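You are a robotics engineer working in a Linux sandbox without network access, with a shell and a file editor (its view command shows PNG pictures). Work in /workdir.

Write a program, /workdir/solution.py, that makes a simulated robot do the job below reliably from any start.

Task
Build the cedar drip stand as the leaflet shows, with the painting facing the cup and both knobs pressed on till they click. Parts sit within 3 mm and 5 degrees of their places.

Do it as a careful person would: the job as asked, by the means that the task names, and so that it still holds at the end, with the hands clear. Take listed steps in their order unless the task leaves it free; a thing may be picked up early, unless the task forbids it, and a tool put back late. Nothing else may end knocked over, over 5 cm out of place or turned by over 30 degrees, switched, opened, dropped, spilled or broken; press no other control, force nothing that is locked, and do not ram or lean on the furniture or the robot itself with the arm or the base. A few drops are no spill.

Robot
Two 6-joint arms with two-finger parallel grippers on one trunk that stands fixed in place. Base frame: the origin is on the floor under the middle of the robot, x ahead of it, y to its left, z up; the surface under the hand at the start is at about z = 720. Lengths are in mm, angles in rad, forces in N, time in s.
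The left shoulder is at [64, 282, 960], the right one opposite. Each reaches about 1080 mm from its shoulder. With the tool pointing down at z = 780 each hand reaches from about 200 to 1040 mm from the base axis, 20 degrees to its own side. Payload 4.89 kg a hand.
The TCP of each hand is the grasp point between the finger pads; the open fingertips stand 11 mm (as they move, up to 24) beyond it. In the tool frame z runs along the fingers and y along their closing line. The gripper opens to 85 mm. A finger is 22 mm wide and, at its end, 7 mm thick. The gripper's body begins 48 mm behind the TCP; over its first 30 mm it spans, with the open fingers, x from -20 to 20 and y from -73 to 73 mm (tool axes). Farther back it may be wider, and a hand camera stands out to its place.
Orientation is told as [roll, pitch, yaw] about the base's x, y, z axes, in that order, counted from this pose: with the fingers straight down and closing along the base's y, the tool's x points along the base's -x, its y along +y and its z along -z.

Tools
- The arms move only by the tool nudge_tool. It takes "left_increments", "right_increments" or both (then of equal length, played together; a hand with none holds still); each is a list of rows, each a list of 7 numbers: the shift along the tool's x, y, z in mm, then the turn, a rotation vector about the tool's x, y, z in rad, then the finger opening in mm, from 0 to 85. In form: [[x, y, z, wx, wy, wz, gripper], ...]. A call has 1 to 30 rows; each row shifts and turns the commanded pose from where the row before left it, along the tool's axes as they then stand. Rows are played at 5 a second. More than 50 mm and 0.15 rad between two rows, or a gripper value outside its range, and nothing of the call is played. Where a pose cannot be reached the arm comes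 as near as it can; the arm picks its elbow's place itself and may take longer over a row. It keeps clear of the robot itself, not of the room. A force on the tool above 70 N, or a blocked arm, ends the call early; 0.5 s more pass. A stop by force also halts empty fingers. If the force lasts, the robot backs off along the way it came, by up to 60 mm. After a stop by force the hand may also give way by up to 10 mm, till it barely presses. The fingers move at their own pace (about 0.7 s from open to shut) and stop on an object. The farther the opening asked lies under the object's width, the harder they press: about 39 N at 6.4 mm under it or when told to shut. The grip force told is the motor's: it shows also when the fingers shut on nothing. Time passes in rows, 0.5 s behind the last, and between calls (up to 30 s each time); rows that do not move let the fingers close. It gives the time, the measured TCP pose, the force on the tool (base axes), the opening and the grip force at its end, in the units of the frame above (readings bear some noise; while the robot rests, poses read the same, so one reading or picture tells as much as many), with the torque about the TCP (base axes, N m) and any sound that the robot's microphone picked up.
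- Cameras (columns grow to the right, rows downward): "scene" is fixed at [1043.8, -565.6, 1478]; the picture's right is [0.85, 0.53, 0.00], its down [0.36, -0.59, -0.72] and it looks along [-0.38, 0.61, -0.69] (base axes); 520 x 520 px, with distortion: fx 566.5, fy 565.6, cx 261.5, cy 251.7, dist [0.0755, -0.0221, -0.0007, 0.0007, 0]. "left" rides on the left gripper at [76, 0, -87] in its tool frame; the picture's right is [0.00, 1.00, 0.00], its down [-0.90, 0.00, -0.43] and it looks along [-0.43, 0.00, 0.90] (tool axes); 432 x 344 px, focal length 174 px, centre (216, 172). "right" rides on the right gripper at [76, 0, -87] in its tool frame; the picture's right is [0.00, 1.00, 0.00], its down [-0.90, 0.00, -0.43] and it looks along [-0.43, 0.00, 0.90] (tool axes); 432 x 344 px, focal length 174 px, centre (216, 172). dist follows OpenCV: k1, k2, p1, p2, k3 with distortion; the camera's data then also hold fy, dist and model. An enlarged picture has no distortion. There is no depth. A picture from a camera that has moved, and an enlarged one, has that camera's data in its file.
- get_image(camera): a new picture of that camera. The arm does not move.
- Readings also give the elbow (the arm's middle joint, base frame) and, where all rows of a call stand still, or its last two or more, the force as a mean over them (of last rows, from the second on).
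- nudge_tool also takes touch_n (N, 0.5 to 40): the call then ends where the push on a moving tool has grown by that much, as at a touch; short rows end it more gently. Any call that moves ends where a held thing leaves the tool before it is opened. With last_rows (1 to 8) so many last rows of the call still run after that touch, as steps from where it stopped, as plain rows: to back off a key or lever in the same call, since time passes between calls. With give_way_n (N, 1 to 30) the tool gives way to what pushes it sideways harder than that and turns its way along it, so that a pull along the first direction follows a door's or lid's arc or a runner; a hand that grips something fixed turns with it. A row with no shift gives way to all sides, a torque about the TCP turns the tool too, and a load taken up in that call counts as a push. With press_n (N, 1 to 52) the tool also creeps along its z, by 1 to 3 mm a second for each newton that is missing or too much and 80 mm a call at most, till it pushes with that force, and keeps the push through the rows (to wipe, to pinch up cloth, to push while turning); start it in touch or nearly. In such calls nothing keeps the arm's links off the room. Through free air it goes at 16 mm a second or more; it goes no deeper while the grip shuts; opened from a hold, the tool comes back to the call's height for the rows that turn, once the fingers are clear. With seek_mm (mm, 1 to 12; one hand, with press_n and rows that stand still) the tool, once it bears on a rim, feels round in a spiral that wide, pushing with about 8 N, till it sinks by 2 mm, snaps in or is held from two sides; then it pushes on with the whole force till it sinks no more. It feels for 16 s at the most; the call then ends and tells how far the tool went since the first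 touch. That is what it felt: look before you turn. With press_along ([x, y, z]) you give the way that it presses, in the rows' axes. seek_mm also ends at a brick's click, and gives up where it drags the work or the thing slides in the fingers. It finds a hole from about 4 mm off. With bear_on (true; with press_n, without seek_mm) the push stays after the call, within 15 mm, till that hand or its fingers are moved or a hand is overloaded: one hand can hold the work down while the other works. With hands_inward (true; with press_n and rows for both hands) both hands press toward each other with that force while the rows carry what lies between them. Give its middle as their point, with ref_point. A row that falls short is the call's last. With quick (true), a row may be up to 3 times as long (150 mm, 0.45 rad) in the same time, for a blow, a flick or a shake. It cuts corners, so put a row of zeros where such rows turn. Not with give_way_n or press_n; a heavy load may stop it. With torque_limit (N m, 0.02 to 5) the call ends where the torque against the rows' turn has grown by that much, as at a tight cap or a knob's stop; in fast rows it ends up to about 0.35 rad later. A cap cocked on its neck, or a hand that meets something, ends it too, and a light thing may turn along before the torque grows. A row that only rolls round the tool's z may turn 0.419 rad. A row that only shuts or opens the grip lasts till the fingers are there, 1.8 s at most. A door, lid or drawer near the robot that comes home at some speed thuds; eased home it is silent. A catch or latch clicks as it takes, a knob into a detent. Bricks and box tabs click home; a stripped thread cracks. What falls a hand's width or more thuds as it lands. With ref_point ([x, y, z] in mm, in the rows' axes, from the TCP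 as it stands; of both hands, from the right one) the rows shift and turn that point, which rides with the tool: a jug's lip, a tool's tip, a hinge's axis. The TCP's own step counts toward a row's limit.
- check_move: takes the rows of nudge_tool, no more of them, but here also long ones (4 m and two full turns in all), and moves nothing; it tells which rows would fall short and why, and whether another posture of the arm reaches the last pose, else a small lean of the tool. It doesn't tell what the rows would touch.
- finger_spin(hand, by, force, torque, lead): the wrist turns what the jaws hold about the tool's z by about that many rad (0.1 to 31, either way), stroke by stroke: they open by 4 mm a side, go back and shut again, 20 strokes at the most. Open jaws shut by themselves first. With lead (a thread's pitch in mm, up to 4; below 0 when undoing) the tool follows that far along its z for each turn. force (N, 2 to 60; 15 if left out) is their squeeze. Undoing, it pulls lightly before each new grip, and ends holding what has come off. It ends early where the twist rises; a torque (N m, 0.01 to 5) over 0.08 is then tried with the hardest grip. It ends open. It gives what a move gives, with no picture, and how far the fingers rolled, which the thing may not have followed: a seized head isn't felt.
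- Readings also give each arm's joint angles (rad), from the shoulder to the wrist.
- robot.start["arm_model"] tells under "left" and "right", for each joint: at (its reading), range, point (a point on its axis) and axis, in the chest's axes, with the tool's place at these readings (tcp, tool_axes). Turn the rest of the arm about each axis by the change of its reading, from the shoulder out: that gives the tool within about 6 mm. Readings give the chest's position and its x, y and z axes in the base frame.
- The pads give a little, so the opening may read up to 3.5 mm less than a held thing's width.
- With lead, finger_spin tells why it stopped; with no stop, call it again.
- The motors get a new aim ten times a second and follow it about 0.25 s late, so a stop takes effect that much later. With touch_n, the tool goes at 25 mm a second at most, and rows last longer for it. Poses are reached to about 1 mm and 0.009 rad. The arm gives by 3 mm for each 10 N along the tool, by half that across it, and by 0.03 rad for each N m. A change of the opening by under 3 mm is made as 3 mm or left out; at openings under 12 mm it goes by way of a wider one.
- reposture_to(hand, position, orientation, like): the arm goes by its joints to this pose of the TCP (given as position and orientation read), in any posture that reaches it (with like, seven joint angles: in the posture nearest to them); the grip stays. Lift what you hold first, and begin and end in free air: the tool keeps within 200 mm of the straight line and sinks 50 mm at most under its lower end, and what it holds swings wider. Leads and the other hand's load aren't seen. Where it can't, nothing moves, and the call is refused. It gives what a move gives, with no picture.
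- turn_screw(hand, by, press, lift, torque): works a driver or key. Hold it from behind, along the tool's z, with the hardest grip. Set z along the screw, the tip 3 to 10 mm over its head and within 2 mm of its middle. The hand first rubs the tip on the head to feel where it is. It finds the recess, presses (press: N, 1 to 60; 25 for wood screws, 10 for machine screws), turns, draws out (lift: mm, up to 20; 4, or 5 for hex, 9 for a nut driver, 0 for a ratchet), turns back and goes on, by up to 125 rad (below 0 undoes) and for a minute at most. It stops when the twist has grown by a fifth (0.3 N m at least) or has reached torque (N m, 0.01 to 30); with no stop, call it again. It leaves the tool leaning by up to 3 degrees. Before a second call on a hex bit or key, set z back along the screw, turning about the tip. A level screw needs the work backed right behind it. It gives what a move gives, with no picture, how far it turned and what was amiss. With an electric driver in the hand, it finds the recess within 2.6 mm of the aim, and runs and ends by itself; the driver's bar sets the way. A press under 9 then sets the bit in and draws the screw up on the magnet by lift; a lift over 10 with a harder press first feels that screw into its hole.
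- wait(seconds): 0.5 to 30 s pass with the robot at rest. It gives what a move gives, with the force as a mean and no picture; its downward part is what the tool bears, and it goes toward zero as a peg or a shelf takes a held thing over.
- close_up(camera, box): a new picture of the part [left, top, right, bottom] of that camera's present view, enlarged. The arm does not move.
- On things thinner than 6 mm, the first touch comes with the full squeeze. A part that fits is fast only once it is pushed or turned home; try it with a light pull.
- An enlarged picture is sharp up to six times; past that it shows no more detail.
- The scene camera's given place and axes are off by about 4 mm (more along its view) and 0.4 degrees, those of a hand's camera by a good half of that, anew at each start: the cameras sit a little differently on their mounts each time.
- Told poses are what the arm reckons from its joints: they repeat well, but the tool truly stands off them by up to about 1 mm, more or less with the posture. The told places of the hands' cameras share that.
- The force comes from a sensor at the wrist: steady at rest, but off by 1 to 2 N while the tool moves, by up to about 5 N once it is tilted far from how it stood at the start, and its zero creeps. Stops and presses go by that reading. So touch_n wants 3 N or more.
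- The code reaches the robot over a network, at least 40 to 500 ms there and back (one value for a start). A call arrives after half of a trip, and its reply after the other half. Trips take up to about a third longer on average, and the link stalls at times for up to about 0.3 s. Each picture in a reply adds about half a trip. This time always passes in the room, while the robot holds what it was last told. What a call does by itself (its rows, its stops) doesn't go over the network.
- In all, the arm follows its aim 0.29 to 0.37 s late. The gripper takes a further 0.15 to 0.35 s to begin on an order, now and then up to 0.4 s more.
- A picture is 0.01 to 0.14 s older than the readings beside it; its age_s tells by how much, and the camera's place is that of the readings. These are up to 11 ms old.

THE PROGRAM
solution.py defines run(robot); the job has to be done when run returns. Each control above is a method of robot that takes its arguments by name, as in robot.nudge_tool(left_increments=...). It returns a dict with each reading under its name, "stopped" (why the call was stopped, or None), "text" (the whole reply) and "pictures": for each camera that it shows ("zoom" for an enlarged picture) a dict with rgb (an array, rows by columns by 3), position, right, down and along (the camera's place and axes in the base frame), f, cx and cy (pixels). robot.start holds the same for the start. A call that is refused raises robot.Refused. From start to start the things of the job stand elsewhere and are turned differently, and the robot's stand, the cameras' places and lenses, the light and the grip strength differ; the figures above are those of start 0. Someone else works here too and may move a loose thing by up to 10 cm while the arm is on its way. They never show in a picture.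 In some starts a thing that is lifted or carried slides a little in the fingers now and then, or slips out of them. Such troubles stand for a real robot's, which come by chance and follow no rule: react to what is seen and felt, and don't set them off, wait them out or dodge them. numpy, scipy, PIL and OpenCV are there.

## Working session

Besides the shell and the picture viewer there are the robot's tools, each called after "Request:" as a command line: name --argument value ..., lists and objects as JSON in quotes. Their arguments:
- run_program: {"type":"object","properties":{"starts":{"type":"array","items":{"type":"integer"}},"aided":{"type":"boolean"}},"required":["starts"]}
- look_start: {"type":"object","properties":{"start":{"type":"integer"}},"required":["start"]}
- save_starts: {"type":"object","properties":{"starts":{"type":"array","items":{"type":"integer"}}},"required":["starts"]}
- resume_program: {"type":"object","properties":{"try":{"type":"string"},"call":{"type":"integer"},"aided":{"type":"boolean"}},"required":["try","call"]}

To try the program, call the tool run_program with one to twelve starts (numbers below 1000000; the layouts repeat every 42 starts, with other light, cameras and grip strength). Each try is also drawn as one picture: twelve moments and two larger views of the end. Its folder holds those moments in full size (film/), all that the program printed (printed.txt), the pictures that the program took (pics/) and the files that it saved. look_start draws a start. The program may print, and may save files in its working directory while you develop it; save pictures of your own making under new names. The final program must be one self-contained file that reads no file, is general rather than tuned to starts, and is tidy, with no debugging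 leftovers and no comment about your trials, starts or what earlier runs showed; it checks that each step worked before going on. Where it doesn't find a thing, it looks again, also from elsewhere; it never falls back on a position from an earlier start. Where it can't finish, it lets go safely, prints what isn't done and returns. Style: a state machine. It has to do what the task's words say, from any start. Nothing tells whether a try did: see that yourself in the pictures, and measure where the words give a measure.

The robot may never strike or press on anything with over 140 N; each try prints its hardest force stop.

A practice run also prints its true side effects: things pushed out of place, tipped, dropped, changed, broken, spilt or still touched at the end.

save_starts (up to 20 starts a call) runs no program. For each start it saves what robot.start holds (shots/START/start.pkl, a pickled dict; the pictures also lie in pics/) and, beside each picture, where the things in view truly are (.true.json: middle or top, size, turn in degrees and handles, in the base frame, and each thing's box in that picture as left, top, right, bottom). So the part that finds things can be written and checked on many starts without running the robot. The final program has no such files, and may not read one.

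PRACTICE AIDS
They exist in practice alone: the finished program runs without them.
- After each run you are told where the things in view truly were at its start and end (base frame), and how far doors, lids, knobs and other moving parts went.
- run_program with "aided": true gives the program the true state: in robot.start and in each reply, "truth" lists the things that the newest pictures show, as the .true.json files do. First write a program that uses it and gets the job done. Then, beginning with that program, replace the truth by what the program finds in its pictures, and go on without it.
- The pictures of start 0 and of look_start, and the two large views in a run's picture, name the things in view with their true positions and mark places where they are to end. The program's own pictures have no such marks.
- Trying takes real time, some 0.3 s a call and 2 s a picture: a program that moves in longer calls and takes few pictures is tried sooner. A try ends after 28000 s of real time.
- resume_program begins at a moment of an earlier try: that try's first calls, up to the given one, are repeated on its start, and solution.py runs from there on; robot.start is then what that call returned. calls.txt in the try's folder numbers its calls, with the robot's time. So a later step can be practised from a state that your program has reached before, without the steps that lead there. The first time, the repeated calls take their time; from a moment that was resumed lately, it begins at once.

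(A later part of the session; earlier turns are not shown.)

```bash
cd /workdir; cat src/50_parts.py src/65_lever.py
```

```text
# ---------------------------------------------------------------- the parts

class Grasp:
    """The tool's pose in a part's frame, with the width between the pads.

    `start` is that pose before the fingers shut; it differs where they turn the part as they do so.
    """

    def __init__(self, T, width, cost, play, skew=np.eye(4)):
        self.T, self.start, self.width, self.cost = T, skew @ T, width, cost
        self.opening = min(width + 2 * play, FULL_OPEN)


def grasps_at(point, toward, closing, width, depth, cost=0.0, play=8.0, low_camera=0.0):
    """A grasp, both ways round, whose pads meet the part at `point`, `depth` beyond the TCP."""
    axes = [frame(toward, side * closing) for side in (1, -1)]
    return [Grasp(pose(R, point - depth * R[:, 2]), width, cost + low_camera * R[2, 0], play) for R in axes]


def slanted(azimuth, tilt):
    """Approach and closing directions for a tool that leans from the part's z toward the azimuth."""
    R = about(EZ, azimuth)
    return R @ about(EY, tilt) @ -EZ, R @ EY


def base_grasps():
    """By the outside of the ring, with the weight hanging along the closing line; leaning, for more reach."""
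    found, width = [], 2 * RING_RADIUS
    for tilt in (0, -8, 8, -15, 15, -22, 22):
        point = vec(-6 * np.sign(tilt), CUP_Y, 1 + 11 * np.sin(rad(abs(tilt))))
        found += grasps_at(point, *slanted(0, tilt), width, fingertip(width), abs(tilt) / 6, 5.0)
    return found


def post_grasps():
    """Across its body, at any face; failing that, by its pin."""
    found = []
    for azimuth, tilt in itertools.product(range(15, 360, 30), (50, 75, 100)):
        found += grasps_at(vec(0, 0, POST_LENGTH + 19), *slanted(azimuth, tilt), 10.0, 16.0, 4.0, 5.0)
    for azimuth, tilt, height, out in itertools.product(
            (0, 90, 180, 270), (38, 46, 55, 70, 90, 110, 130), (135, 110, 70, 30), (4, 12)):
        cost = abs(tilt - 46) / 40 + out / 30 + abs(height - 110) / 100 + 2.0 * (height < 100)
        found += grasps_at(about(EZ, azimuth) @ vec(out, 0, height), *slanted(azimuth, tilt),
                           24.0 if azimuth % 180 else 40.0, 8.0, cost, 6.0, low_camera=0.2)
    return found


def edge_grasps(T, halves, width, cost):
    """By the faces of a board that lies in T's x-y plane, at any edge or corner."""
    found, shares = [], (-0.85, -0.45, 0, 0.45, 0.85)
    for x, y, azimuth in itertools.product(shares, shares, range(0, 360, 30)):
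        point, out = vec(x, y, 0) * halves, about(EZ, azimuth) @ EX
        if 0.85 in (abs(x), abs(y)) and unit(point) @ out > 0.7:
            found += grasps_at(apply(T, point), T[:3, :3] @ -out, T[:3, 2], width, 10.0, cost + abs(x * y), 8.0)
    return found


def panel_grasps():
    found = edge_grasps(pose(about(EX, 90), (0, 0, PANEL_HEIGHT / 2)), vec(55, 60, 0), 6.0, 3.0)
    for x, tilt in itertools.product((-16, 0, 16), (-30, -20, -10, 0, 10, 20, 30)):
        found += grasps_at(vec(x, 0, PANEL_HEIGHT), *slanted(0, tilt), 6.0, 0.0, abs(x) / 30 + abs(tilt) / 40)
    return found


def cup_grasps():
    """Across it near the rim or the foot; failing that, by its wall or end to end."""
    found = []
    for azimuth, tilt in itertools.product(range(0, 360, 15), (0, 15, 30, 50, 70, 90, 110, 130, 155, 180)):
        height, depth = (52, 6.0) if tilt < 45 else (44, 10.0) if tilt < 100 else (14, 10.0)
        found += grasps_at(vec(0, 0, height), *slanted(azimuth, tilt), 50 + height / 8, depth, abs(tilt - 15) / 50)
        if tilt < 45:
            wall = about(EZ, azimuth) @ vec(0, 25.6, CUP_HEIGHT)
            found += grasps_at(wall, *slanted(azimuth, tilt), 4.5, 6.0, 3.0, 6.0)
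        elif tilt == 90:
            toward = slanted(azimuth, tilt)[0]
            found += grasps_at(vec(0, 0, CUP_HEIGHT / 2) - 14 * toward, toward, EZ, CUP_HEIGHT, 10.0, 3.5, 6.0)
    return found


def top_grasps():
    """One finger in the big hole and one on the edge, at the back, a side or the front; else by its faces."""
    found = edge_grasps(at(0, 0, TOP_THICKNESS / 2), vec(85, 70, 0), TOP_THICKNESS, 4.0)
    for azimuth, edge, cost in ((90, 94.0, 0.0), (0, 85.0, 0.3), (180, 85.0, 0.3), (270, 46.0, 0.8)):
        out = about(EZ, azimuth) @ EX
        for tilt, tips in itertools.product((-24, -12, 0, 12, 24), (-2.0, 5.0)):
            inner = np.sqrt(SOCK_HOLE_RADIUS ** 2 - (11 + abs(tilt) / 8) ** 2)
            toward = about(out, tilt) @ -EZ
            point = vec(0, CUP_Y, 7) + out * (inner + edge) / 2
            depth = fingertip(edge - inner) + (tips - 7) / np.cos(rad(tilt))
            found += grasps_at(point, toward, out, edge - inner, depth, cost + abs(tilt) / 30 + (tips + 2) / 7, 6.0)
    return found


def knob_grasps():
    """Across it, deep or with the very fingertips; failing that, end to end, with the pads' sides or askew."""
    found = []
    for azimuth, tilt in itertools.product(range(0, 360, 15), (0, 25, 50, 62, 75, 90, 110, 128, 155, 180)):
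        slant, cost = slanted(azimuth, tilt), max(tilt - 65, 0) / 40
        if 45 < tilt < 135:
            found += grasps_at(vec(0, 0, 18), *slant, 24.0, 20.0 - 4.0 * np.sin(rad(tilt)) ** 4, cost, 6.5)
            found += grasps_at(vec(0, 0, 18), *slant, 24.0, 22.0, cost + 1.5, 4.0)
        else:
            found += grasps_at(vec(0, 0, 18), *slant, 24.0, 14.0, cost, 6.5)
            found += grasps_at(vec(0, 0, 18), *slant, 24.0, 19.0, cost + 1.5, 4.0)
        if tilt == 90:
            found += grasps_at(vec(0, 0, 16), slant[0], EZ, KNOB_HEIGHT, 18.0, 3.5, 5.0)
    found += [Grasp(grasp.T @ at(x, 0, 0), grasp.width, grasp.cost + 2.0, 4.0)
              for grasp in found if grasp.cost >= 1.5 for x in (-6, 6)]
    level = [grasp for grasp in found if abs(grasp.T[1, 1]) < 0.3 and grasp.T[1, 2] < -0.5]
    for grasp, yaw in itertools.product(level, (-33, -22, -11, 11, 22, 33)):
        skew = turned_about(vec(0, 0, 18), about(EY, yaw))
        found.append(Grasp(grasp.T, grasp.width, grasp.cost + 2.0 + abs(yaw) / 20, 8.0, skew))
    return found


def sock_grasps():
    """Across the handle, from any side; failing that, across the ring or by its wall."""
    found = []
    for azimuth, tilt in itertools.product(range(0, 360, 30), (30, 60, 90, 120, 150)):
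        found += grasps_at(vec(0, 0, 3.3), *slanted(azimuth, tilt), 75.6, 4.0, 5.0, 4.7)
    for azimuth, tilt in itertools.product(range(0, 360, 30), (-35, 0, 35)):
        found += grasps_at(about(EZ, azimuth) @ vec(0, 33, 3.3), *slanted(azimuth, tilt), 9.0, 14.0, 6.0, 6.0)
    for tilt, roll, depth in itertools.product((-30, -15, 0, 20, 40, 60), range(-175, 180, 25), (14.0, 20.0)):
        toward, closing = (about(EY, roll) @ v for v in slanted(270, tilt))
        cost = abs(tilt - 10) / 60 + abs(roll) / 50 + (depth - 14) / 6
        found += grasps_at(vec(0, -70, 7), toward, closing, 14.0, depth, cost)
    return found


def corners(x, y, z):
    return np.array(list(itertools.product(x, y, z)), float)


class Kind:
    """What is known about one sort of part.

    colour  the material by which it is sought
    rests   the poses in which it can lie on a level surface at z = 0
    twins   moves of the part in its own frame that a first look cannot tell apart
    joint   points around the piece of it that goes into the stand
    entry   how far above its seat it first meets the stand
    lift    how far it is lifted straight up from where it lies
    spins   the turns about its axis with which it fits its seat alike
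    deck    the height of its top face, if a small part could come to lie on that
    twist   how freely it turns about its axis while it is held
    stores  the holders that the trays have for it, as (tray, pose on that tray)
    """

    def __init__(self, shape, colour, grasps, rests, twins, joint, entry, lift,
                 spins=(0,), stores=(), deck=None, twist=1.0):
        self.shape, self.colour, self.rests, self.twins = shape, colour, rests, twins
        self.joint, self.entry, self.lift, self.spins, self.stores = joint, entry, lift, spins, stores
        self.round, self.deck = len(spins) > 2, deck
        self.freedom = vec(1, 1, 0.01 if self.round else twist)
        self.grasps = sorted(grasps, key=lambda grasp: grasp.cost)
        self.balls = balls(shape.solids, 8)
        low, high = (self.balls[:, :3] - self.balls[:, 3:]).min(0), (self.balls[:, :3] + self.balls[:, 3:]).max(0)
        self.corners, self.middle = corners(*zip(low, high)), (low + high) / 2

    def grounded(self, R, floor):
        """The pose with this turn in which it touches the floor, its middle over the origin."""
        lowest = ((self.balls[:, :3] @ R.T)[:, 2] - self.balls[:, 3]).min()
        return pose(R, vec(0, 0, floor - lowest) - R @ self.middle * (1, 1, 0))

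    def levelled(self, T):
        """Of the poses that are all one, that in which the top board's z, or a round part's y, points up."""
        if self.shape is TOP and T[2, 2] < 0:
            return T @ turned_about(self.middle, about(EY, 180))
        if not self.round:
            return T
        return pose(frame(T[:3, 2], EZ if 25 < tilt_of(T) < 155 else EY), T[:3, 3])


def on_its_side(height, tilt=90.0, spin=0.0):
    return pose(about(EX, tilt) @ about(EZ, spin), (0, 0, height))


def resting(up, height):
    """The pose in which this direction of a part points up."""
    return pose(frame(up, EY).T, (0, 0, height))


SAME, HALF_TURN, ALL_ROUND = np.eye(4), at(0, 0, 0, 180), range(0, 360, 15)
END_FOR_END = turned_about(vec(0, 0, POST_LENGTH / 2), about(EX, 180))
QUARTER_TURNS = [turned_about(vec(0, 0, PANEL_HEIGHT / 2), about(EY, angle)) for angle in range(0, 360, 90)]
KINDS = {
    "base": Kind(BASE, "cedar", base_grasps(), [at(0, 0, BASE_HEIGHT)], [SAME, HALF_TURN],
                 corners((-85, 85), (-70, 70), (0,)), 0.0, 6.0, deck=0.0),
    "post": Kind(POST, "cedar", post_grasps(), [on_its_side(20), on_its_side(12, spin=90)],
                 [SAME, HALF_TURN, END_FOR_END, END_FOR_END @ HALF_TURN],
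                 corners((-12, 12), (-20, 20), (-TENON_LENGTH, 12)), TENON_LENGTH, 50.0,
                 stores=[(0, pose(frame(-EX, -EZ), (94, y, 28))) for y in (-19, -82)]),
    "panel": Kind(PANEL, "pale", panel_grasps(), [on_its_side(3)],
                  QUARTER_TURNS + [T @ HALF_TURN for T in QUARTER_TURNS],
                  corners((-66, 66), (-12, 12), (0, 25)), POST_LENGTH, 35.0, stores=[(0, at(-60, 70, 0, 180))]),
    "cup": Kind(CUP, "enamel", cup_grasps(), [SAME, on_its_side(24.7, 86.5)], [SAME],
                corners((-30, 30), (-30, 30), (0, 50)), RING_HEIGHT, 40.0, ALL_ROUND),
    "top": Kind(TOP, "cedar", top_grasps(), [SAME], [SAME],
                corners((-75, 75), (0, 40), (0, TOP_THICKNESS)), PIN_LENGTH, 35.0, stores=[(1, at(70, 0, 12, 90))],
                deck=TOP_THICKNESS),
    "knob": Kind(KNOB, "dark", knob_grasps(), [SAME, on_its_side(11.2, 86.0)], [SAME],
                 corners((-14, 14), (-14, 14), (0, KNOB_HEIGHT)), PIN_LENGTH - TOP_THICKNESS, 35.0, ALL_ROUND),
    "sock": Kind(SOCK, "pale", sock_grasps(),
                 [resting((side * 0.87, 0.36, 0.35), 35.4) for side in (1, -1)] + [resting((0, -0.06, -1), 8.3)],
                 [at(0, 0, 0, yaw) for yaw in range(0, 360, 20)],
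                 corners((-38, 38), (-88, 38), (0, 10)), SOCK_DEPTH, SOCK_DEPTH + 22,
                 stores=[(1, at(-90, -65, HOLDER_HEIGHT, 180))], twist=0.15),
}


class Part:
    """One part: its seat in the base's frame, where it is, and whether it is built in."""

    def __init__(self, name, kind, seat):
        self.name, self.kind, self.seat = name, KINDS[kind], seat
        self.T, self.done, self.grasped, self.excused = None, False, 0, 0

    def solids(self):
        return self.kind.shape.solids.placed(self.T)


def leaflet_steps():
    """The parts in the order in which the leaflet builds them in."""
    deck = POST_LENGTH + TOP_THICKNESS
    return [Part("base", "base", SAME),
            Part("first post", "post", at(-POST_X, POST_Y, 0)),
            Part("second post", "post", at(POST_X, POST_Y, 0, 180)),
            Part("panel", "panel", at(0, POST_Y, 0)),
            Part("cup", "cup", at(0, CUP_Y, 0)),
            Part("top board", "top", at(0, 0, POST_LENGTH)),
            Part("first knob", "knob", at(-POST_X, POST_Y, deck)),
            Part("second knob", "knob", at(POST_X, POST_Y, deck)),
            Part("sock", "sock", at(0, CUP_Y, deck))]


class Scoop:
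    """A way to take the panel where it lies flat with a gap under an edge.

    One pad goes slantwise under that edge, its tip `below` the panel, and the other fingertip
    comes onto the face. As the shut hand rises, the panel swings in between the pads.
    """

    def __init__(self, part, edge, aside, skew, slant, below, side):
        up, out = part.T[:3, 1] * np.sign(part.T[2, 1]), part.T[:3, :3] @ edge
        half, sin, cos = abs(edge) @ vec(55, 0, PANEL_HEIGHT / 2), np.sin(rad(slant)), np.cos(rad(slant))
        rim = pose(frame(up, np.cross(up, out)), apply(part.T, part.kind.middle)) @ at(half, aside, -3)
        R, depth = frame(about(EZ, skew) @ -EX, side * EZ), below / sin - 11 * abs(np.sin(rad(skew)))

        def tool(opening):
            return pose(R, vec(-depth, 0, opening / 2) - R[:, 2] * fingertip(opening))

        self.opening, self.swing = (6 + below) / cos + 4, 2 * half * sin
        G = rim @ pose(about(EY, -slant)) @ tool(self.opening)
        self.entry = [shifted(G, out * by) for by in (below * cos / sin + 5, -2)]
        self.grasp = Grasp(inv(part.T) @ rim @ tool(6.0), 6.0, 0.0, 8.0)

    def cost(self, arm, obstacles):
        """What it costs this arm, whose fingertips may all but touch the ground."""
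        start, end = self.entry
        poses = [raised(end, 2.5), raised(start, 2.5), raised(start, APPROACH), raised(end, self.swing + 35)]
        return arm.ease(poses, self.opening, obstacles)


def best_scoop(bench, part):
    """The surest scoop for the panel, as (arm, scoop); or None."""
    best, least, options = None, np.inf, []
    ground = bench.table if part.T[1, 3] < bench.middle[1, 3] - 400 else bench.bounds
    obstacles = {arm: bench.obstacles(arm, [part], True, ground) for arm in bench.arms}
    for aside, skew, slant, below in itertools.product(
            range(-44, 45, 22), range(-48, 49, 16), (20, 32, 42, 52), (12, 8, 5, 3)):
        overlap = below / np.sin(rad(slant)) - abs(skew) / 8
        if 3.5 < overlap < 25:
            options.append((12 / overlap + (slant / 42) ** 4 + (aside / 60) ** 2, aside, skew, slant, below))
    for (doubt, *how), edge, side in itertools.product(sorted(options), (EZ, EX, -EX, -EZ), (1, -1)):
        if doubt > least:
            break
        scoop = Scoop(part, edge, *how, side)
        for arm in bench.arms:
            cost = doubt + scoop.cost(arm, obstacles[arm])
            if cost < least:
                best, least = (arm, scoop), cost
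    return best


def slides(bench, part):
    """Ways, as poses at their bends, by which the flat panel can slide till it juts over an edge."""
    middle, around = apply(part.T, part.kind.middle), bench.things([part]) + bench.bounds
    floors = [Solids.box((-155, 155), (-120, 120), (-TRAY_HEIGHT, 0), tray) for tray in bench.trays] + [bench.table]
    floor = min(floors, key=lambda solid: abs(solid.distances(middle[None] - 3 * EZ)).item())
    axes, rim = floor.poses[0, :3, :3], floor.halves[0] - 30
    lining = moved_balls(raised(part.T, 4), part.kind.balls) * (1, 1, 1, 1.3)
    least, ways = min(around.room(lining), 2.0) - 0.3, []
    for heading, length, axis, sign in itertools.product(range(0, 360, 30), (0, 30, 70, 120, 180), (0, 1), (1, -1)):
        via = axes @ about(EZ, heading) @ EX * length
        place = floor.local(middle + via)[0, 0]
        end = via + axes[:, axis] * (sign * rim[axis] - place[axis])
        if (length or not heading) and (abs(place) < rim + 12)[:2].all():
            ways.append((1.2 * length + np.linalg.norm(end - via), via, end))
    for _, via, end in sorted(ways, key=lambda way: way[0]):
        track = np.vstack([np.linspace(end, via, 30), np.linspace(via, 0 * via, 20)])
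        if all(around.room(lining + (*shift, 0)) > least for shift in track):
            yield [shifted(part.T, shift) for shift in (0 * via, via, end)]


def best_slide(bench, part):
    """A slide after which the panel can be scooped, as (arm, tool poses, the panel's last pose); or None."""
    seen, ends = part.T, []
    for way in slides(bench, part) if abs(seen[2, 1]) > 0.998 else []:
        if len(ends) < 6 and all(gap(way[-1], T)[0] > 35 for T in ends):
            ends.append(way[-1])
            part.T = way[-1]
            scoop, part.T = best_scoop(bench, part), seen
            for arm, roll in itertools.product(bench.arms, range(0, 360, 45)) if scoop else []:
                points = [apply(T, part.kind.middle) + EZ * (3 + fingertip(20)) for T in way]
                poses = [pose(DOWN @ about(EZ, roll), point) for point in points]
                track = [blend(a, b, t) for a, b in zip(poses, poses[1:]) for t in np.linspace(0, 1, 6)]
                if arm.ease(track + [raised(T, APPROACH) for T in poses], 20.0, bench.obstacles(arm, [part], True)) < 1:
                    return arm, poses, way[-1]
    return None
```

```bash
cd /workdir; cat src/70_lookout.py
```

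```text
# ---------------------------------------------------------------- looking

WAYS = np.array([about(EZ, azimuth) @ about(EY, -height) @ EX
                 for azimuth in range(0, 360, 20) for height in (18, 32, 46, 60, 74)])
ROUND_AXES = [EZ, -EZ] + [about(EZ, yaw) @ about(EY, tilt) @ EZ
                          for tilt, step in ((86, 24), (45, 45), (130, 45)) for yaw in range(0, 360, step)]


class Sight:
    """A piece of the scene, given by points around it, and the subjects to be seen in it."""

    def __init__(self, points, border, subjects):
        self.points, self.border, self.subjects = points, border, subjects
        self.centre = (points.min(0) + points.max(0)) / 2
        self.radius = np.linalg.norm(points - self.centre, axis=1).max() + border
        self.distance = max(185.0, 2.2 * self.radius + 20)
        self.seen = [[s.visible(self.centre + self.distance * way, self.centre, self.radius) for s in subjects]
                     for way in WAYS]
        self.plenty = 0.75 * np.max([[len(points) for points in row] for row in self.seen], 0) + 1

    def worth(self, eye, counts, taken):
        """From 0 to 1, what a view from the eye adds to those already taken."""
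        value = np.sqrt(np.minimum(np.array(counts) / self.plenty, 1).prod())
        for view in taken:
            value *= ramp(np.linalg.norm(np.cross(unit(eye - self.centre), unit(view.eye - self.centre))), 0.25, 0.85)
        return value

    def worth_of(self, view, taken):
        counts = [view.shows(s.visible(view.eye, self.centre, self.radius)).sum() for s in self.subjects]
        return self.worth(view.eye, counts, taken)


class Lookout:
    """Takes the hands' cameras about, and finds and measures things with them.

    `blanks` holds the (kind, place) at which a close look has found nothing.
    """

    def __init__(self, bench):
        self.bench, self.overview, self.table, self.blanks = bench, [], None, []
        self.fresh, self.shift, self.liking = False, np.zeros(3), np.ones(len(WAYS))

    def vary(self):
        """Look from other places than before."""
        self.shift, self.liking = RANDOM.uniform(-1, 1, 3) * (50, 60, 0), RANDOM.uniform(0.55, 1, len(WAYS))

    def picture(self, arm, sight=None):
        view = arm.picture(sight.points, sight.border) if sight else arm.picture()
        view.screens = view.screens + self.bench.other(arm).solids()
        return view

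    def survey(self, arms):
        """Wide pictures of the whole table from above."""
        bench, self.overview, self.fresh = self.bench, [], True
        for arm in arms:
            bench.park(arm)
            arm.set_fingers(FULL_OPEN)
        for arm in arms:
            side, views = np.sign(arm.kinematics.foot[1]), []
            for x, y, lean in ((570, 420, -6), (800, 330, -8), (740, 60, -5)):
                T = pose(about(EY, -lean) @ DOWN, vec(x, y * side, 1075) + self.shift)
                q = arm.kinematics.joints(T)
                if q is not None and arm.room(q, FULL_OPEN, bench.obstacles(arm)) > 10 and bench.travel(arm, [q]):
                    if not arm.calibrated:
                        arm.calibrate()
                    views.append(self.picture(arm))
            cast = colour_cast(views) if views else np.zeros(2)
            arm.tint = arm.tint + cast
            for view in views:
                view.balance(cast)
            self.overview += views
            bench.park(arm)

    def find_fixtures(self):
        """Find the trays and the collecting cup; tells whether that worked."""
        bench, views = self.bench, self.overview
        field = np.maximum(level_map(views, "grey", TABLE + TRAY_HEIGHT), level_map(views, "cedar", TABLE + 30))
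        pair = TRAY.solids.placed(at(0, 245, 0)) + TRAY.solids.placed(at(0, -245, 0))
        best = None
        for _, T in footprints(field, pair, at(0, 0, TABLE + TRAY_HEIGHT), range(-15, 16, 3), True, 4):
            fits = [fit(TRAY, T @ at(0, y, 0), views, (14, 14, 1), (0.2, 0.2, 3)) for y in (-245, 245)]
            if not best or sum(f.share for f in fits) > sum(f.share for f in best):
                best = fits
        if not best or not all(f.good for f in best):
            return False
        wood = level_map(views, "wood", TABLE)
        bench.furnish([at(*f.T[:2, 3], TABLE + TRAY_HEIGHT, yaw_of(f.T)) for f in best], wood)
        away = bench.fixtures.distances(np.insert(CELLS, 2, TABLE + 5, 1)).min(0).reshape(GRID.shape[:2])
        self.table = bench.table.distances(np.insert(CELLS, 2, TABLE - 20, 1)).reshape(GRID.shape[:2]) < -10
        bench.bare_wood = ndimage.uniform_filter(wood * self.table, 25)
        field = level_map(views, "grey", TABLE + 48) * (away > 20)
        for _, T in footprints(field, BOWL.solids, at(0, 0, TABLE), [0], self.table, 4):
            found = fit(BOWL, T, views, (16, 16, 2), 0.5)
            if found.good:
                bench.fixtures += BOWL.solids.placed(found.T).grown(4)
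        return True

    def spots_of(self, kind, others):
        """(Score, pose) for the places where the wide pictures show a round part's colour and size."""
        found, radius = [], kind.corners[:, 0].max()
        decks = [part for part in self.bench.parts if part.done and part.kind.deck is not None]
        for floor, weight in [(TABLE + 2, 1.0)] + [(part.T[2, 3] + part.kind.deck, 0.6) for part in decks]:
            field = level_map(self.overview, kind.colour, floor + radius, others.grown(-2))
            region = ndimage.binary_dilation(self.table, iterations=4)
            if weight < 1:
                region = self.bench.stand_space().distances(np.insert(CELLS, 2, floor, 1)).reshape(field.shape) < 0
            found += [(weight * score, pose(p=vec(*place, floor + radius) - kind.middle))
                      for score, place in blobs(field, radius, 4 * round(0.36 * radius + 1), region, 30)]
        return found

    def level_traces(self, kind, others, material="sought"):
        """(Score, pose) for the places where the wide pictures show the outline of a part that lies level."""
        found = []
        for rest, height in itertools.product(kind.rests, (4, 18)):
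            T = kind.grounded(rest[:3, :3], TABLE + height)
            heights = apply(T, kind.corners)[:, 2]
            level = heights.max() - 4 if np.ptp(heights) < 45 else heights.mean()
            field = level_map(self.overview, material, level, others.grown(-2)) * self.table
            traces = footprints(field, kind.shape.solids, T, range(0, 360, 8), self.table, 40)
            found += [pair for pair in traces if others.room(moved_balls(pair[1], kind.balls[::3])) > -22][:14]
        return sorted(found, key=lambda pair: -pair[0])[:14]

    def leaning_traces(self, kind):
        """(Score, pose) for the ways in which a part could fill the space where something like it is seen."""
        hull = Hull(self.overview)
        found = [pair for middle in hull.lumps(3) for pair in hull.lodge(kind, middle)]
        return sorted(found, key=lambda pair: -pair[0])[:20]

    def find_stand(self):
        """Find the stand anew in the wide pictures, whole or by its base alone."""
        bench, stand = self.bench, self.bench.stand()
        found = bench.subject(bench.base).fit(self.overview, (4, 4, 1), (0.3, 0.3, 2), np.zeros(3))
        if found.share < 0.5:
            loose = bench.things([part for part in bench.parts if part.done])
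            traces = self.level_traces(bench.base.kind, loose, "cedar")
            starts = [at(*T[:2, 3], stand.T[2, 3], yaw_of(T) + flip) for _, T in traces for flip in (0, 180)]
            found = max((Subject(shape, stand.T, loose).fit(self.overview, (10, 10, 1), (0.3, 0.3, 5), np.zeros(3),
                                                            [stand.T] + starts)
                         for shape in (stand.shape, BASE)), key=Fit.worth)
        if not found.good:
            raise Setback("the stand is not found")
        if max(gap(found.T, stand.T)) > 4:
            bench.move_stand(at(*found.T[:2, 3], stand.T[2, 3], yaw_of(found.T)))

    def strike_off(self, views, shift):
        """Count as not built in, and return, the parts that these views ought to show and do not."""
        parts = [part for part in self.bench.parts[1:] if part.done and part.kind.colour == "cedar"]
        fits = [self.bench.subject(part).fit(views, shift, 0.5, part.kind.middle) for part in parts]
        gone = [part for part, found in zip(parts, fits) if found.count > 50 and found.share < 0.27]
        for part in gone:
            part.done = False
        return gone

    def place_parts(self, parts):
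        """Note where the wide pictures suggest that these parts lie."""
        known = [(part.kind, part.T) for part in parts if part.kind.round and part.T is not None]
        for part in parts:
            part.T = None if part.kind.round else part.T
        for part in sorted(parts, key=lambda p: p.kind.round):
            part.T = next(iter(self.guesses(part)), None)
            for kind, T in known if part.T is not None else []:
                if kind is part.kind and np.hypot(*(apply(T, kind.middle) - apply(part.T, kind.middle))[:2]) < 10:
                    part.T = T

    def guesses(self, part, thorough=False):
        """Poses in which the part may lie, by the wide pictures, the likeliest first."""
        bench, kind = self.bench, part.kind
        others = bench.things([part])
        taken = sum((p.solids() for p in bench.parts if p.T is not None and p is not part), bench.bounds)

        def rated(found):
            found = [pair for pair in found if taken.distances(apply(pair[1], kind.middle[None])).min() > -4]
            if kind.round:
                return found
            fits = [(score, fit(kind.shape, T, self.overview, 8.0, 7.0, others, kind.middle)) for score, T in found]
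            return [(score / 4 + f.share * ramp(f.count, -400, 500), f.T)
                    for score, f in fits if f.share > 0.25 and bench.possible(part, f.T, 4.0)]

        def promise(pair):
            place = apply(pair[1], kind.middle)
            return pair[0] * 0.6 ** sum(k is kind and np.linalg.norm(p - place) < 22 for k, p in self.blanks)

        found = [(0.8, bench.trays[tray] @ T) for tray, T in kind.stores]
        found += [] if part.T is None else [(1.0, part.T)]
        found = rated(found + ([(0.3, bench.seats(part)[0])] if part.grasped else []))
        if kind.round:
            found += rated(self.spots_of(kind, others))
        elif thorough or all(score < 0.7 for score, _ in found):
            for view in self.overview:
                view.seek(kind.colour, others + bench.table)
            found += rated(self.level_traces(kind, others))
            if thorough or all(score < 0.7 for score, _ in found):
                found += rated(self.leaning_traces(kind))
        poses = []
        for _, T in sorted(found, key=promise, reverse=True):
            if all(np.linalg.norm(apply(T, kind.middle) - apply(P, kind.middle)) > 22 for P in poses):
                poses.append(T)
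        return poses[:4]

    def viewpoints(self, arm, sight, taken, elevation, keep_off):
        """Joints from which the arm's camera adds to the views taken, the best first."""
        other, obstacles = self.bench.other(arm).solids(), self.bench.obstacles(arm) + keep_off
        liking = self.liking * np.exp(-((np.degrees(np.arcsin(WAYS[:, 2])) - elevation) / 55) ** 2)

        def worth(i, scale, seen):
            eye = sight.centre + scale * sight.distance * WAYS[i]
            seen = seen or [s.visible(eye, sight.centre, sight.radius) for s in sight.subjects]
            return liking[i] * sight.worth(eye, [(~other.hide(eye, points)).sum() for points in seen], taken) + 1e-6

        costs = -np.log([worth(i, 1.0, seen) for i, seen in enumerate(sight.seen)])
        found = [(3.0, None)]
        for i, scale in itertools.product(np.argsort(costs), (1.0, 1.3, 1.7)):
            least, options = found[:3][-1][0] - 0.6 * np.log(scale) - costs[i], []
            for roll, above in itertools.product(range(0, 360, 30), (16, 28)) if least > 0 else ():
                R = frame(-WAYS[i], -EZ) @ about(EZ, roll) @ about(EX, -above)
                q = arm.kinematics.joints(pose(R, sight.centre + scale * sight.distance * WAYS[i]) @ inv(arm.mount), 12)
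                if q is not None:
                    options.append((0.1 * abs(q - arm.joints).max() + above / 300, q))
            for cost, q in sorted(options, key=lambda option: option[0]):
                if cost < least and arm.room(q, arm.opening, obstacles) > 18:
                    found.append((cost + 0.6 * np.log(scale) - np.log(worth(i, scale, None)), q))
                    found.sort(key=lambda option: option[0])
                    break
        return [q for cost, q in found[:3] if cost < 3.0]

    def two_views(self, sight, movers, elevation, keep_off=Solids(), anew=False):
        """Pictures of the sight from two sides, from where the cameras are if that will do."""
        views = []
        for arm in [] if anew else self.bench.arms:
            if np.linalg.norm(arm.T[:3, 3] - sight.centre) < 1.8 * sight.distance and arm.sees(sight.centre):
                view = self.picture(arm, sight)
                if sight.worth_of(view, views) > 0.45:
                    views.append(view)
        for arm in movers:
            while len(views) < 2:
                ends = self.viewpoints(arm, sight, views, elevation, keep_off)
                if not self.bench.travel(arm, ends, keep_off=keep_off):
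                    break
                views.append(self.picture(arm, sight))
        if not views:
            raise Setback("no camera finds a place to look from")
        return views

    def examine(self, part, guess):
        """Look at a part closely from two sides; tells whether it is there, and notes its pose."""
        bench, kind = self.bench, part.kind
        part.T, middle = guess, apply(guess, kind.middle)
        arms = sorted(bench.arms, key=lambda arm: np.linalg.norm(middle - arm.kinematics.foot))
        arms = [arm for arm in arms if arm is not bench.giver]
        for arm in arms[1:]:
            bench.park(arm)
        subject = bench.subject(part)
        views = self.two_views(Sight(apply(guess, kind.corners), 16.0, [subject]), arms, 52.0)
        if kind.round:
            turns = [guess[:3, :3]] + [frame(axis, vec(0.1, 0.2, 1)) for axis in ROUND_AXES]
            centres = middle, thickest(views, kind.colour, middle)
            starts = [pose(R, centre - R @ kind.middle) for R in turns for centre in centres]
            found = subject.fit(views, kind.middle[2] / 5 + 2, (14, 14, 0.1), kind.middle, starts)
        else:
            found = subject.fit(views, 9.0, 7.0, kind.middle, [guess, guess])
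            if found.share < 0.72:
                starts = [found.T @ turned_about(corner, about(axis, angle)) for corner in kind.corners[[0, 3, 5, 6]]
                          for axis in (EX, EY, EZ) for angle in (-28, -14, 14, 28)]
                found = found.unless(subject.fit(views, 9.0, 7.0, kind.middle, starts))
            starts = [T @ twin for T in (found.T, guess) for twin in kind.twins]
            found = found.unless(subject.fit(views, 9.0, 7.0, kind.middle, starts))
        part.T = kind.levelled(found.T) if found.good and bench.possible(part, found.T, 1.0) else None
        if part.T is None:
            self.blanks.append((kind, middle))
        return part.T is not None

    def anchor(self, views, centre, shift, without=None):
        """Set each view right by the stand that it shows; returns those for which that worked."""
        bench, stand = self.bench, self.bench.stand(without)
        pivot = apply(inv(stand.T), centre)
        fits = [stand.fit([view], (shift, shift, 0.5), (0.25, 0.25, shift / 3), pivot) for view in views]
        kept = [(view, found) for view, found in zip(views, fits) if found.good]
        if kept:
            surest = max((found for _, found in kept), key=Fit.worth).T
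            T = at(0, 0, stand.T[2, 3], yaw_of(surest))
            bench.move_stand(shifted(T, (apply(surest, pivot) - apply(T, pivot)) * (1, 1, 0)))
        for view, found in kept:
            view.T = bench.base.T @ inv(found.T) @ view.T
        return [view for view, _ in kept]
```

```bash
cd /workdir; cat src/30_vision.py
```

```text
# ---------------------------------------------------------------- pictures

EDGE_WEIGHTS = vec(1.0, 1.2, 0.5)


def ramp(x, low, high):
    return np.clip((x - low) / (high - low), 0, 1)


class View:
    """One undistorted picture with its camera's pose and what hides things from it."""

    def __init__(self, picture, tint=(0.0, 0.0)):
        self.T = pose(frame(picture["along"], picture["down"]), picture["position"])
        self.f, self.centre = picture["f"], vec(picture["cx"], picture["cy"])
        self.rgb = np.asarray(picture["rgb"], np.float32)
        self.size = vec(self.rgb.shape[1], self.rgb.shape[0])
        self.screens = Solids()
        smooth = cv2.GaussianBlur(self.rgb, (0, 0), 0.8)
        r, g, b = np.log(smooth + 6).transpose(2, 0, 1)
        self.light = smooth.mean(2)
        self.warmth, self.yellow = r - g, g - b
        self.balance(tint)
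        layers = np.dstack([np.log(self.light + 15), self.redness, self.warmth])
        slope = np.sqrt(sum(g ** 2 for g in np.gradient(layers, axis=(0, 1))) @ EDGE_WEIGHTS / 2)
        self.grain = np.minimum(cv2.medianBlur(np.uint8(np.minimum(slope * 2000, 255)), 17) / np.float32(2000), 0.035)

    def balance(self, tint):
        """Take a colour cast out."""
        self.warmth, self.yellow = self.warmth - float(tint[0]), self.yellow - float(tint[1])
        self.redness = self.warmth - 0.8 * self.yellow
        self.masks = {}

    @property
    def eye(self):
        return self.T[:3, 3]

    def project(self, points):
        """Pixels and depths of points."""
        local = apply(inv(self.T), points)
        depth = np.maximum(local[..., 2], 1.0)
        return self.centre - 0.5 + self.f * local[..., :2] / depth[..., None], depth

    def shows(self, points, margin=4, grow=2.0):
        pixels, depth = self.project(points)
        inside = ((pixels > margin) & (pixels < self.size - 1 - margin)).all(1) & (depth > 30)
        inside[inside] = ~self.screens.hide(self.eye, points[inside], grow)
        return inside

    def material(self, name):
        """How much each pixel looks like the material, from 0 to 1."""
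        if name not in self.masks:
            if name == "cedar":
                mask = ramp(self.redness, 0.07, 0.17) * ramp(self.warmth, 0.3, 0.42)
            elif name == "dark":
                mask = ramp(self.redness, 0.03, 0.13) * ramp(self.light, 125, 85)
            elif name == "dim":
                mask = np.maximum(self.material("dark"), ramp(self.light, 55, 40))
            elif name == "grey":
                mask = ramp(self.warmth + self.yellow, 0.85, 0.68) * ramp(self.light, 25, 45)
            elif name == "enamel":
                mask = 0.7 * ramp(self.warmth + self.yellow, 0.25, -0.1) + 0.3 * ramp(self.yellow, 0.45, 0.33)
            elif name == "pale":
                mask = ramp(self.warmth, 0.44, 0.37) * ramp(self.light, 25, 45)
            elif name == "wood":
                mask = ramp(self.yellow, 0.3, 0.4) * ramp(self.redness, 0.16, 0.1)
            else:
                mask = np.ones_like(self.light)
            self.masks[name] = mask.astype(np.float32)
        return self.masks[name]

    def seek(self, material, known):
        """Mark as "sought" what looks like the material and unlike the known solid that it ought to show."""
        pixels = np.stack(np.meshgrid(*(np.arange(0.5, n, 2) for n in self.size)), -1)
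        rays = np.insert((pixels + 0.5 - self.centre) / self.f, 2, 1.0, -1).reshape(-1, 3)
        hits = np.insert((known + self.screens).hits(self.eye, apply(self.T, rays)), 0, 1e4, 0)
        owner, depth = (a.reshape(pixels.shape[:2]).repeat(2, 0).repeat(2, 1) for a in (hits.argmin(0), hits.min(0)))
        colours, odd = np.dstack([self.warmth, self.redness, np.log(self.light + 10)]), 0.5 * self.material("cedar")
        for k in np.unique(owner):
            warmth, redness, light = (colours[owner == k] - np.median(colours[owner == k], 0)).T
            odd[owner == k] += np.maximum(ramp(np.hypot(warmth, 0.7 * redness), 0.04, 0.1), ramp(light, 0.2, 0.45))
        self.masks["sought"], self.depth = np.minimum(odd, 1) * self.material(material), depth.astype(np.float32)


def sample(image, pixels):
    """The image's values at an array of pixels with two leading axes."""
    pixels = pixels.astype(np.float32)
    return cv2.remap(image, pixels[..., 0], pixels[..., 1], cv2.INTER_LINEAR, borderMode=cv2.BORDER_REPLICATE)


class Traces:
    """A view's edge strength along the normals of a shape's edges, around one pose."""

    def __init__(self, shape, T, view, reach, pivot, screens):
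        samples = shape.outline(apply(inv(T), view.eye))
        points = apply(T, samples[:, 0])
        keep = view.shows(points) & ~screens.hide(view.eye, points, -0.8)
        self.samples, points = samples[keep], points[keep]
        self.count = len(points)
        if self.count < 4:
            self.count = 0
            return
        tangents, inwards = (self.samples[:, k] @ T[:3, :3].T for k in (1, 3))
        pixels, depth = view.project(points)
        along = unit(view.project(points + 0.1 * tangents)[0] - pixels)
        across = along[:, ::-1] * vec(1, -1)
        into = view.project(points + 0.1 * inwards)[0] - pixels
        across *= np.where((across * into).sum(1) < 0, -1, 1)[:, None]
        self.pixels, self.across, self.scale = pixels, across, view.f / depth
        pull = np.column_stack([across, -((pixels + 0.5 - view.centre) * across).sum(1) / view.f])
        pull = pull @ inv(view.T)[:3, :3] @ T[:3, :3] * self.scale[:, None]
        self.slopes = np.hstack([pull, np.cross(self.samples[:, 0] - pivot, pull)])
        self.half = int(np.clip(reach * np.median(self.scale), 3, 60)) + 4
        steps = np.arange(-self.half, self.half + 1.0)
        grid = pixels[:, None] + across[:, None] * steps[:, None]
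        layers = np.dstack([view.light, view.redness, view.warmth, view.material(shape.material)])
        trace = sum(sample(layers, grid + k * along[:, None]) for k in (-1.5, 0, 1.5)) / 3
        change = np.gradient(trace[..., :3], axis=1)
        change[..., 0] /= ndimage.uniform_filter1d(trace[..., 0], 9, axis=1) + 15
        self.strength = np.sqrt(change ** 2 @ EDGE_WEIGHTS)
        inside = np.maximum(np.roll(trace[..., 3], -2, 1), np.roll(trace[..., 3], -3, 1))
        peak = (self.strength >= np.roll(self.strength, 1, 1)) & (self.strength > np.roll(self.strength, -1, 1))
        peak[:, :2] = peak[:, -3:] = False
        self.peaks = peak * ramp(self.strength - 1.2 * sample(view.grain, grid), 0.003, 0.025) * (0.15 + 0.85 * inside)
        self.peaks *= 0.7 + 0.3 * ramp(self.strength, 0.03, 0.12)
        before, after = np.roll(self.strength, 1, 1), np.roll(self.strength, -1, 1)
        bend = np.minimum(before + after - 2 * self.strength, -1e-6)
        self.places = steps + np.clip(0.5 * (before - after) / bend, -0.5, 0.5)

    def support(self, moves, width):
        """For each small move of the shape, how much edge lies under its samples."""
        steps = np.arange(-self.half, self.half + 1.0)
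        field = np.zeros_like(self.peaks)
        spread = max(width * np.median(self.scale), 0.8)
        for k in range(-int(2 * spread), int(2 * spread) + 1):
            near = abs(steps - k) <= self.half
            field = np.maximum(field, np.roll(self.peaks, k, 1) * near * np.exp(-0.5 * (k / spread) ** 2))
        index = np.clip(np.rint(moves @ self.slopes.T).astype(int) + self.half, 0, 2 * self.half)
        return field[np.arange(self.count), index].sum(1)

    def match(self, move, width):
        """For each sample the offset of its likeliest edge, in pixels, and a weight."""
        spread = np.maximum(width * self.scale, 0.9)[:, None]
        miss = (self.places - (self.slopes @ move)[:, None]) / spread
        weights = self.peaks / (1 + miss ** 2) ** 2
        best = np.arange(self.count), weights.argmax(1)
        return self.places[best], weights[best]


class Fit:
    """A fitted pose, with the share and the number of edge samples that agree."""

    def __init__(self, T, share=0.0, count=0, least=1.0):
        self.T, self.share, self.count = T, share, count
        self.good = share >= least and count >= 20

    def worth(self):
        """Agreeing samples less those that disagree, to choose between fits."""
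        return self.count * (self.share - 0.38)

    def unless(self, other):
        """This fit, unless the other one is clearly better."""
        return other if other.worth() > self.worth() + 0.04 * self.count else self


def nudged(T, move, pivot):
    R = turn(move[3:])
    return T @ pose(R, move[:3] + pivot - R @ pivot)


def fit(shape, T, views, shift, angle, screens=Solids(), pivot=None, tries=1200):
    """Fit the shape's pose to the views, starting from T.

    `shift` (mm) and `angle` (degrees) tell how far off T may be along and about the
    shape's own axes; a 3x3 `shift` or `angle` gives other axes as its columns.
    """
    centres = shape.solids.poses[:, :3, 3]
    pivot = centres[0] if pivot is None else np.asarray(pivot, float)
    basis = np.zeros((6, 6))
    for k, spread in ((0, shift), (3, rad(angle))):
        basis[k:k + 3, k:k + 3] = spread if np.ndim(spread) == 2 else np.eye(3) * spread
    extent = np.linalg.norm(shape.samples[:, 0] - pivot, axis=1).max()
    reach = 1.3 * np.hypot(np.linalg.norm(basis[:3], axis=0).max(),
                           extent * np.linalg.norm(basis[3:], axis=0).max())
    state, result = np.zeros(6), Fit(T)
    for stage, width in enumerate((max(reach / 6, 0.5), max(reach / 14, 0.35), 0.3, 0.2)):
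        now = nudged(T, basis @ state, pivot)
        traces = [Traces(shape, now, v, max(reach / 3 ** stage, 1.5), pivot, screens) for v in views]
        traces = [t for t in traces if t.count]
        if not traces:
            return Fit(T)
        step = np.zeros(6)
        if stage < 2 and tries:
            for scatter in (0.55 / 3 ** stage, 0.2 / 3 ** stage):
                steps = step + RANDOM.normal(size=(tries, 6)) * scatter * RANDOM.uniform(0.2, 1.2, (tries, 1))
                steps[0] = step
                score = sum(t.support(steps @ basis.T, width) for t in traces)
                step = steps[np.argmax(score * (1 - 0.02 * ((state + steps) ** 2).sum(1)))]
        for _ in range(8):
            A, b = np.eye(6) * 4.0, -4.0 * state
            for t in traces:
                offsets, weights = t.match(basis @ step, width)
                J = t.slopes @ basis
                weights = weights / (1.0 + (0.5 * t.scale) ** 2)
                A, b = A + J.T @ (J * weights[:, None]), b + J.T @ (weights * offsets)
            step = np.linalg.solve(A, b)
        state = state + step
        agreement = np.concatenate([t.match(basis @ step, 0.6)[1] for t in traces])
        share = np.minimum(agreement / 0.5, 1).mean()
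        result = Fit(nudged(T, basis @ state, pivot), share, len(agreement), shape.least)
    return result


class Subject:
    """A shape in the pose where it is thought to be, with all else that may hide it."""

    def __init__(self, shape, T, screens):
        self.shape, self.T, self.screens = shape, T, screens

    def visible(self, eye, centre, radius):
        """The points of its edges, around the centre, that show from the eye."""
        points = apply(self.T, self.shape.outline(apply(inv(self.T), eye))[:, 0])
        points = points[np.linalg.norm(points - centre, axis=1) < radius]
        return points[~self.screens.hide(eye, points, -0.8)]

    def fit(self, views, shift, angle, pivot, starts=None):
        """The fit, from one or several starting poses, that explains the most of what is seen."""
        fits = [fit(self.shape, T, views, shift, angle, self.screens, pivot, 800) for T in starts or [self.T]]
        fits = sorted(fits, key=lambda f: -f.worth())[:5]
        if starts:
            shift, angle = np.multiply(shift, 0.3), np.multiply(angle, 0.3)
            fits = [fit(self.shape, f.T, views, shift, angle, self.screens, pivot, 400) for f in fits]
        return max(fits, key=Fit.worth)


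CELL = 4.0
GRID = np.stack(np.meshgrid(np.arange(300, 1164, CELL), np.arange(-760, 704, CELL)), -1)
CELLS = GRID.reshape(-1, 2)


def colour_cast(views):
    """How far the table's wood is off its true colour in these views."""
    points = np.insert(GRID[60:-60:3, 40:160:3].reshape(-1, 2), 2, TABLE, 1)
    colours = np.vstack([sample(np.dstack([v.warmth, v.yellow, v.material("wood")]),
                                v.project(points[v.shows(points)])[0][None])[0] for v in views])
    wood = colours[colours[:, 2] > 0.5, :2]
    return np.median(wood, 0) - vec(0.44, 0.54) if len(wood) > 100 else np.zeros(2)


def level_map(views, material, z, screens=Solids()):
    """For each cell of the grid at this height, how well all views agree on the material."""
    points = np.insert(GRID, 2, z, -1)
    coarse = points[::2, ::2].reshape(-1, 3)
    total, count = np.zeros(GRID.shape[:2]), np.zeros(GRID.shape[:2])
    for view in views:
        seen = view.shows(coarse)
        seen[seen] = ~screens.hide(view.eye, coarse[seen])
        seen = seen.reshape(len(GRID) // 2, -1).repeat(2, 0).repeat(2, 1)
        total += seen * np.log(sample(view.material(material), view.project(points)[0]) + 0.08)
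        count += seen
    return np.where(count > 0, np.exp(total / np.maximum(count, 1)) - 0.08, 0).astype(np.float32)


def footprints(field, solids, rest, yaws, region, count):
    """The best (score, pose) at which the solids, lying as `rest`, match a level map."""
    lying = solids.placed(rest)
    half = int((np.hypot(*lying.poses[:, :2, 3].T) + np.linalg.norm(lying.halves, axis=1)).max() / CELL) + 4
    ticks = np.arange(-half, half + 1) * CELL
    points = np.insert(np.stack(np.meshgrid(ticks, ticks), -1).reshape(-1, 2), 2, 0.0, 1)
    inside = lying.hide(vec(0, 0, 1e5), points).reshape(len(ticks), -1)
    around = ndimage.binary_dilation(inside, iterations=4) & ~ndimage.binary_dilation(inside)
    kernel = (inside / inside.sum() - around / around.sum()).astype(np.float32)
    turned = [cv2.warpAffine(kernel, cv2.getRotationMatrix2D((half, half), -yaw, 1), kernel.shape) for yaw in yaws]
    scores = np.array([cv2.filter2D(field, -1, k) * region for k in turned])
    highest = np.array([cv2.dilate(layer, np.ones((7, 7))) for layer in scores])
    highest = np.maximum(highest, np.maximum(np.roll(highest, 1, 0), np.roll(highest, -1, 0)))
    peaks = np.argwhere((scores == highest) & (scores > 0.08))
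    peaks = peaks[np.argsort(-scores[tuple(peaks.T)])[:count]]
    return [(scores[k, i, j], at(*GRID[i, j], 0, yaws[k]) @ rest) for k, i, j in peaks]


def blobs(field, inner, outer, region, count):
    """The best (score, place) at which a level map has a round patch with nothing like it around."""
    ticks = np.arange(-outer - 12, outer + 13, CELL)
    offsets = ticks + 1j * ticks[:, None]
    ring = (abs(offsets) >= outer) & (abs(offsets) <= outer + 12)
    masks = [abs(offsets) <= inner] + [ring & (np.angle(offsets, True) % 360 // 60 == k) for k in range(6)]
    inside, *around = (cv2.filter2D(field, -1, np.float32(mask / mask.sum())) for mask in masks)
    scores = (inside - 0.6 * np.mean(around, 0) - 0.4 * np.max(around, 0)) * region
    peaks = np.argwhere((scores == cv2.dilate(scores, np.ones((7, 7)))) & (scores > 0.05))
    return [(scores[i, j], GRID[i, j]) for i, j in sorted(peaks, key=lambda peak: -scores[tuple(peak)])[:count]]


def thickest(views, material, near):
    """The point, close to the given one, around which the views show the most of the material."""
    offsets = np.array(list(itertools.product(np.arange(-15, 16, 1.5), repeat=3)))
    score = -(offsets ** 2).sum(1) / 4000
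    for view in views:
        blurred = cv2.GaussianBlur(view.material(material), (0, 0), 7 * view.f / view.project(near)[1])
        score = score + sample(blurred, view.project(near + offsets)[0][None])[0]
    return near + offsets[score.argmax()]


class Hull:
    """The space above the table, with how well the views agree that the thing sought fills each place."""

    STEP, LOW, HIGH = 6.0, vec(300, -760, TABLE - 15), vec(1164, 704, TABLE + 290)

    def __init__(self, views):
        points = np.stack(np.meshgrid(*map(np.arange, self.LOW, self.HIGH, [self.STEP] * 3), indexing="ij"), -1)
        flat, total, count = points.reshape(len(points), -1, 3), 0.5 * np.log(0.1), 0.5
        for view in views:
            pixels, depth = view.project(flat)
            limit, within = sample(view.depth, pixels), (abs(pixels - view.size / 2) < view.size / 2).all(-1)
            seen = within & (depth > 30) & (depth < limit + 2) & (limit < 2000)
            total, count = total + seen * np.log(sample(view.material("sought"), pixels) + 0.1), count + seen
        self.values = ((np.exp(total / count) - 0.1) * (count > 2)).reshape(points.shape[:3])

    def at(self, points):
        cells = np.rint((points - self.LOW) / self.STEP).astype(int).clip(0, np.subtract(self.values.shape, 1))
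        return self.values[cells[..., 0], cells[..., 1], cells[..., 2]]

    def lumps(self, count):
        """The middles of the largest filled places."""
        mass = ndimage.gaussian_filter(self.values ** 2, 22 / self.STEP)
        peaks = np.argwhere((mass == ndimage.maximum_filter(mass, 7)) & (mass > 0.01))
        return self.LOW + self.STEP * peaks[np.argsort(-mass[tuple(peaks.T)])[:count]]

    def lodge(self, kind, middle, swarms=24, size=250):
        """(Score, pose) near the middle in which a part lies in the hull and the space around it does not."""
        strewn = RANDOM.uniform(kind.corners[0] - 15, kind.corners[-1] + 15, (6000, 3))
        around = strewn[abs(kind.shape.solids.distances(strewn).min(0) - 12) < 3][:70] - kind.middle
        inside = RANDOM.permutation(kind.balls[:, :3])[:70] - kind.middle
        turns, places = Rotation.random(swarms, RANDOM).as_matrix(), np.tile(middle, (swarms, 1))
        for spread in (2.5, 2.0, 1.3, 0.8, 0.8, 0.5, 0.5, 0.3, 0.3):
            moves = RANDOM.normal(size=(swarms * size, 6)) * spread * (np.arange(swarms * size) % size > 0)[:, None]
            turns = Rotation.from_rotvec(0.3 * moves[:, 3:]).as_matrix() @ turns.repeat(size, 0)
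            places = 9.0 * moves[:, :3] + places.repeat(size, 0)
            filled, spare = (self.at(points @ turns.transpose(0, 2, 1) + places[:, None])
                             for points in (inside, around))
            scores = filled.mean(1) - 0.6 * spare.mean(1)
            best = scores.reshape(swarms, size).argmax(1) + size * np.arange(swarms)
            turns, places = turns[best], places[best]
        return [(score, pose(R, place - R @ kind.middle)) for score, R, place in zip(scores[best], turns, places)]
```

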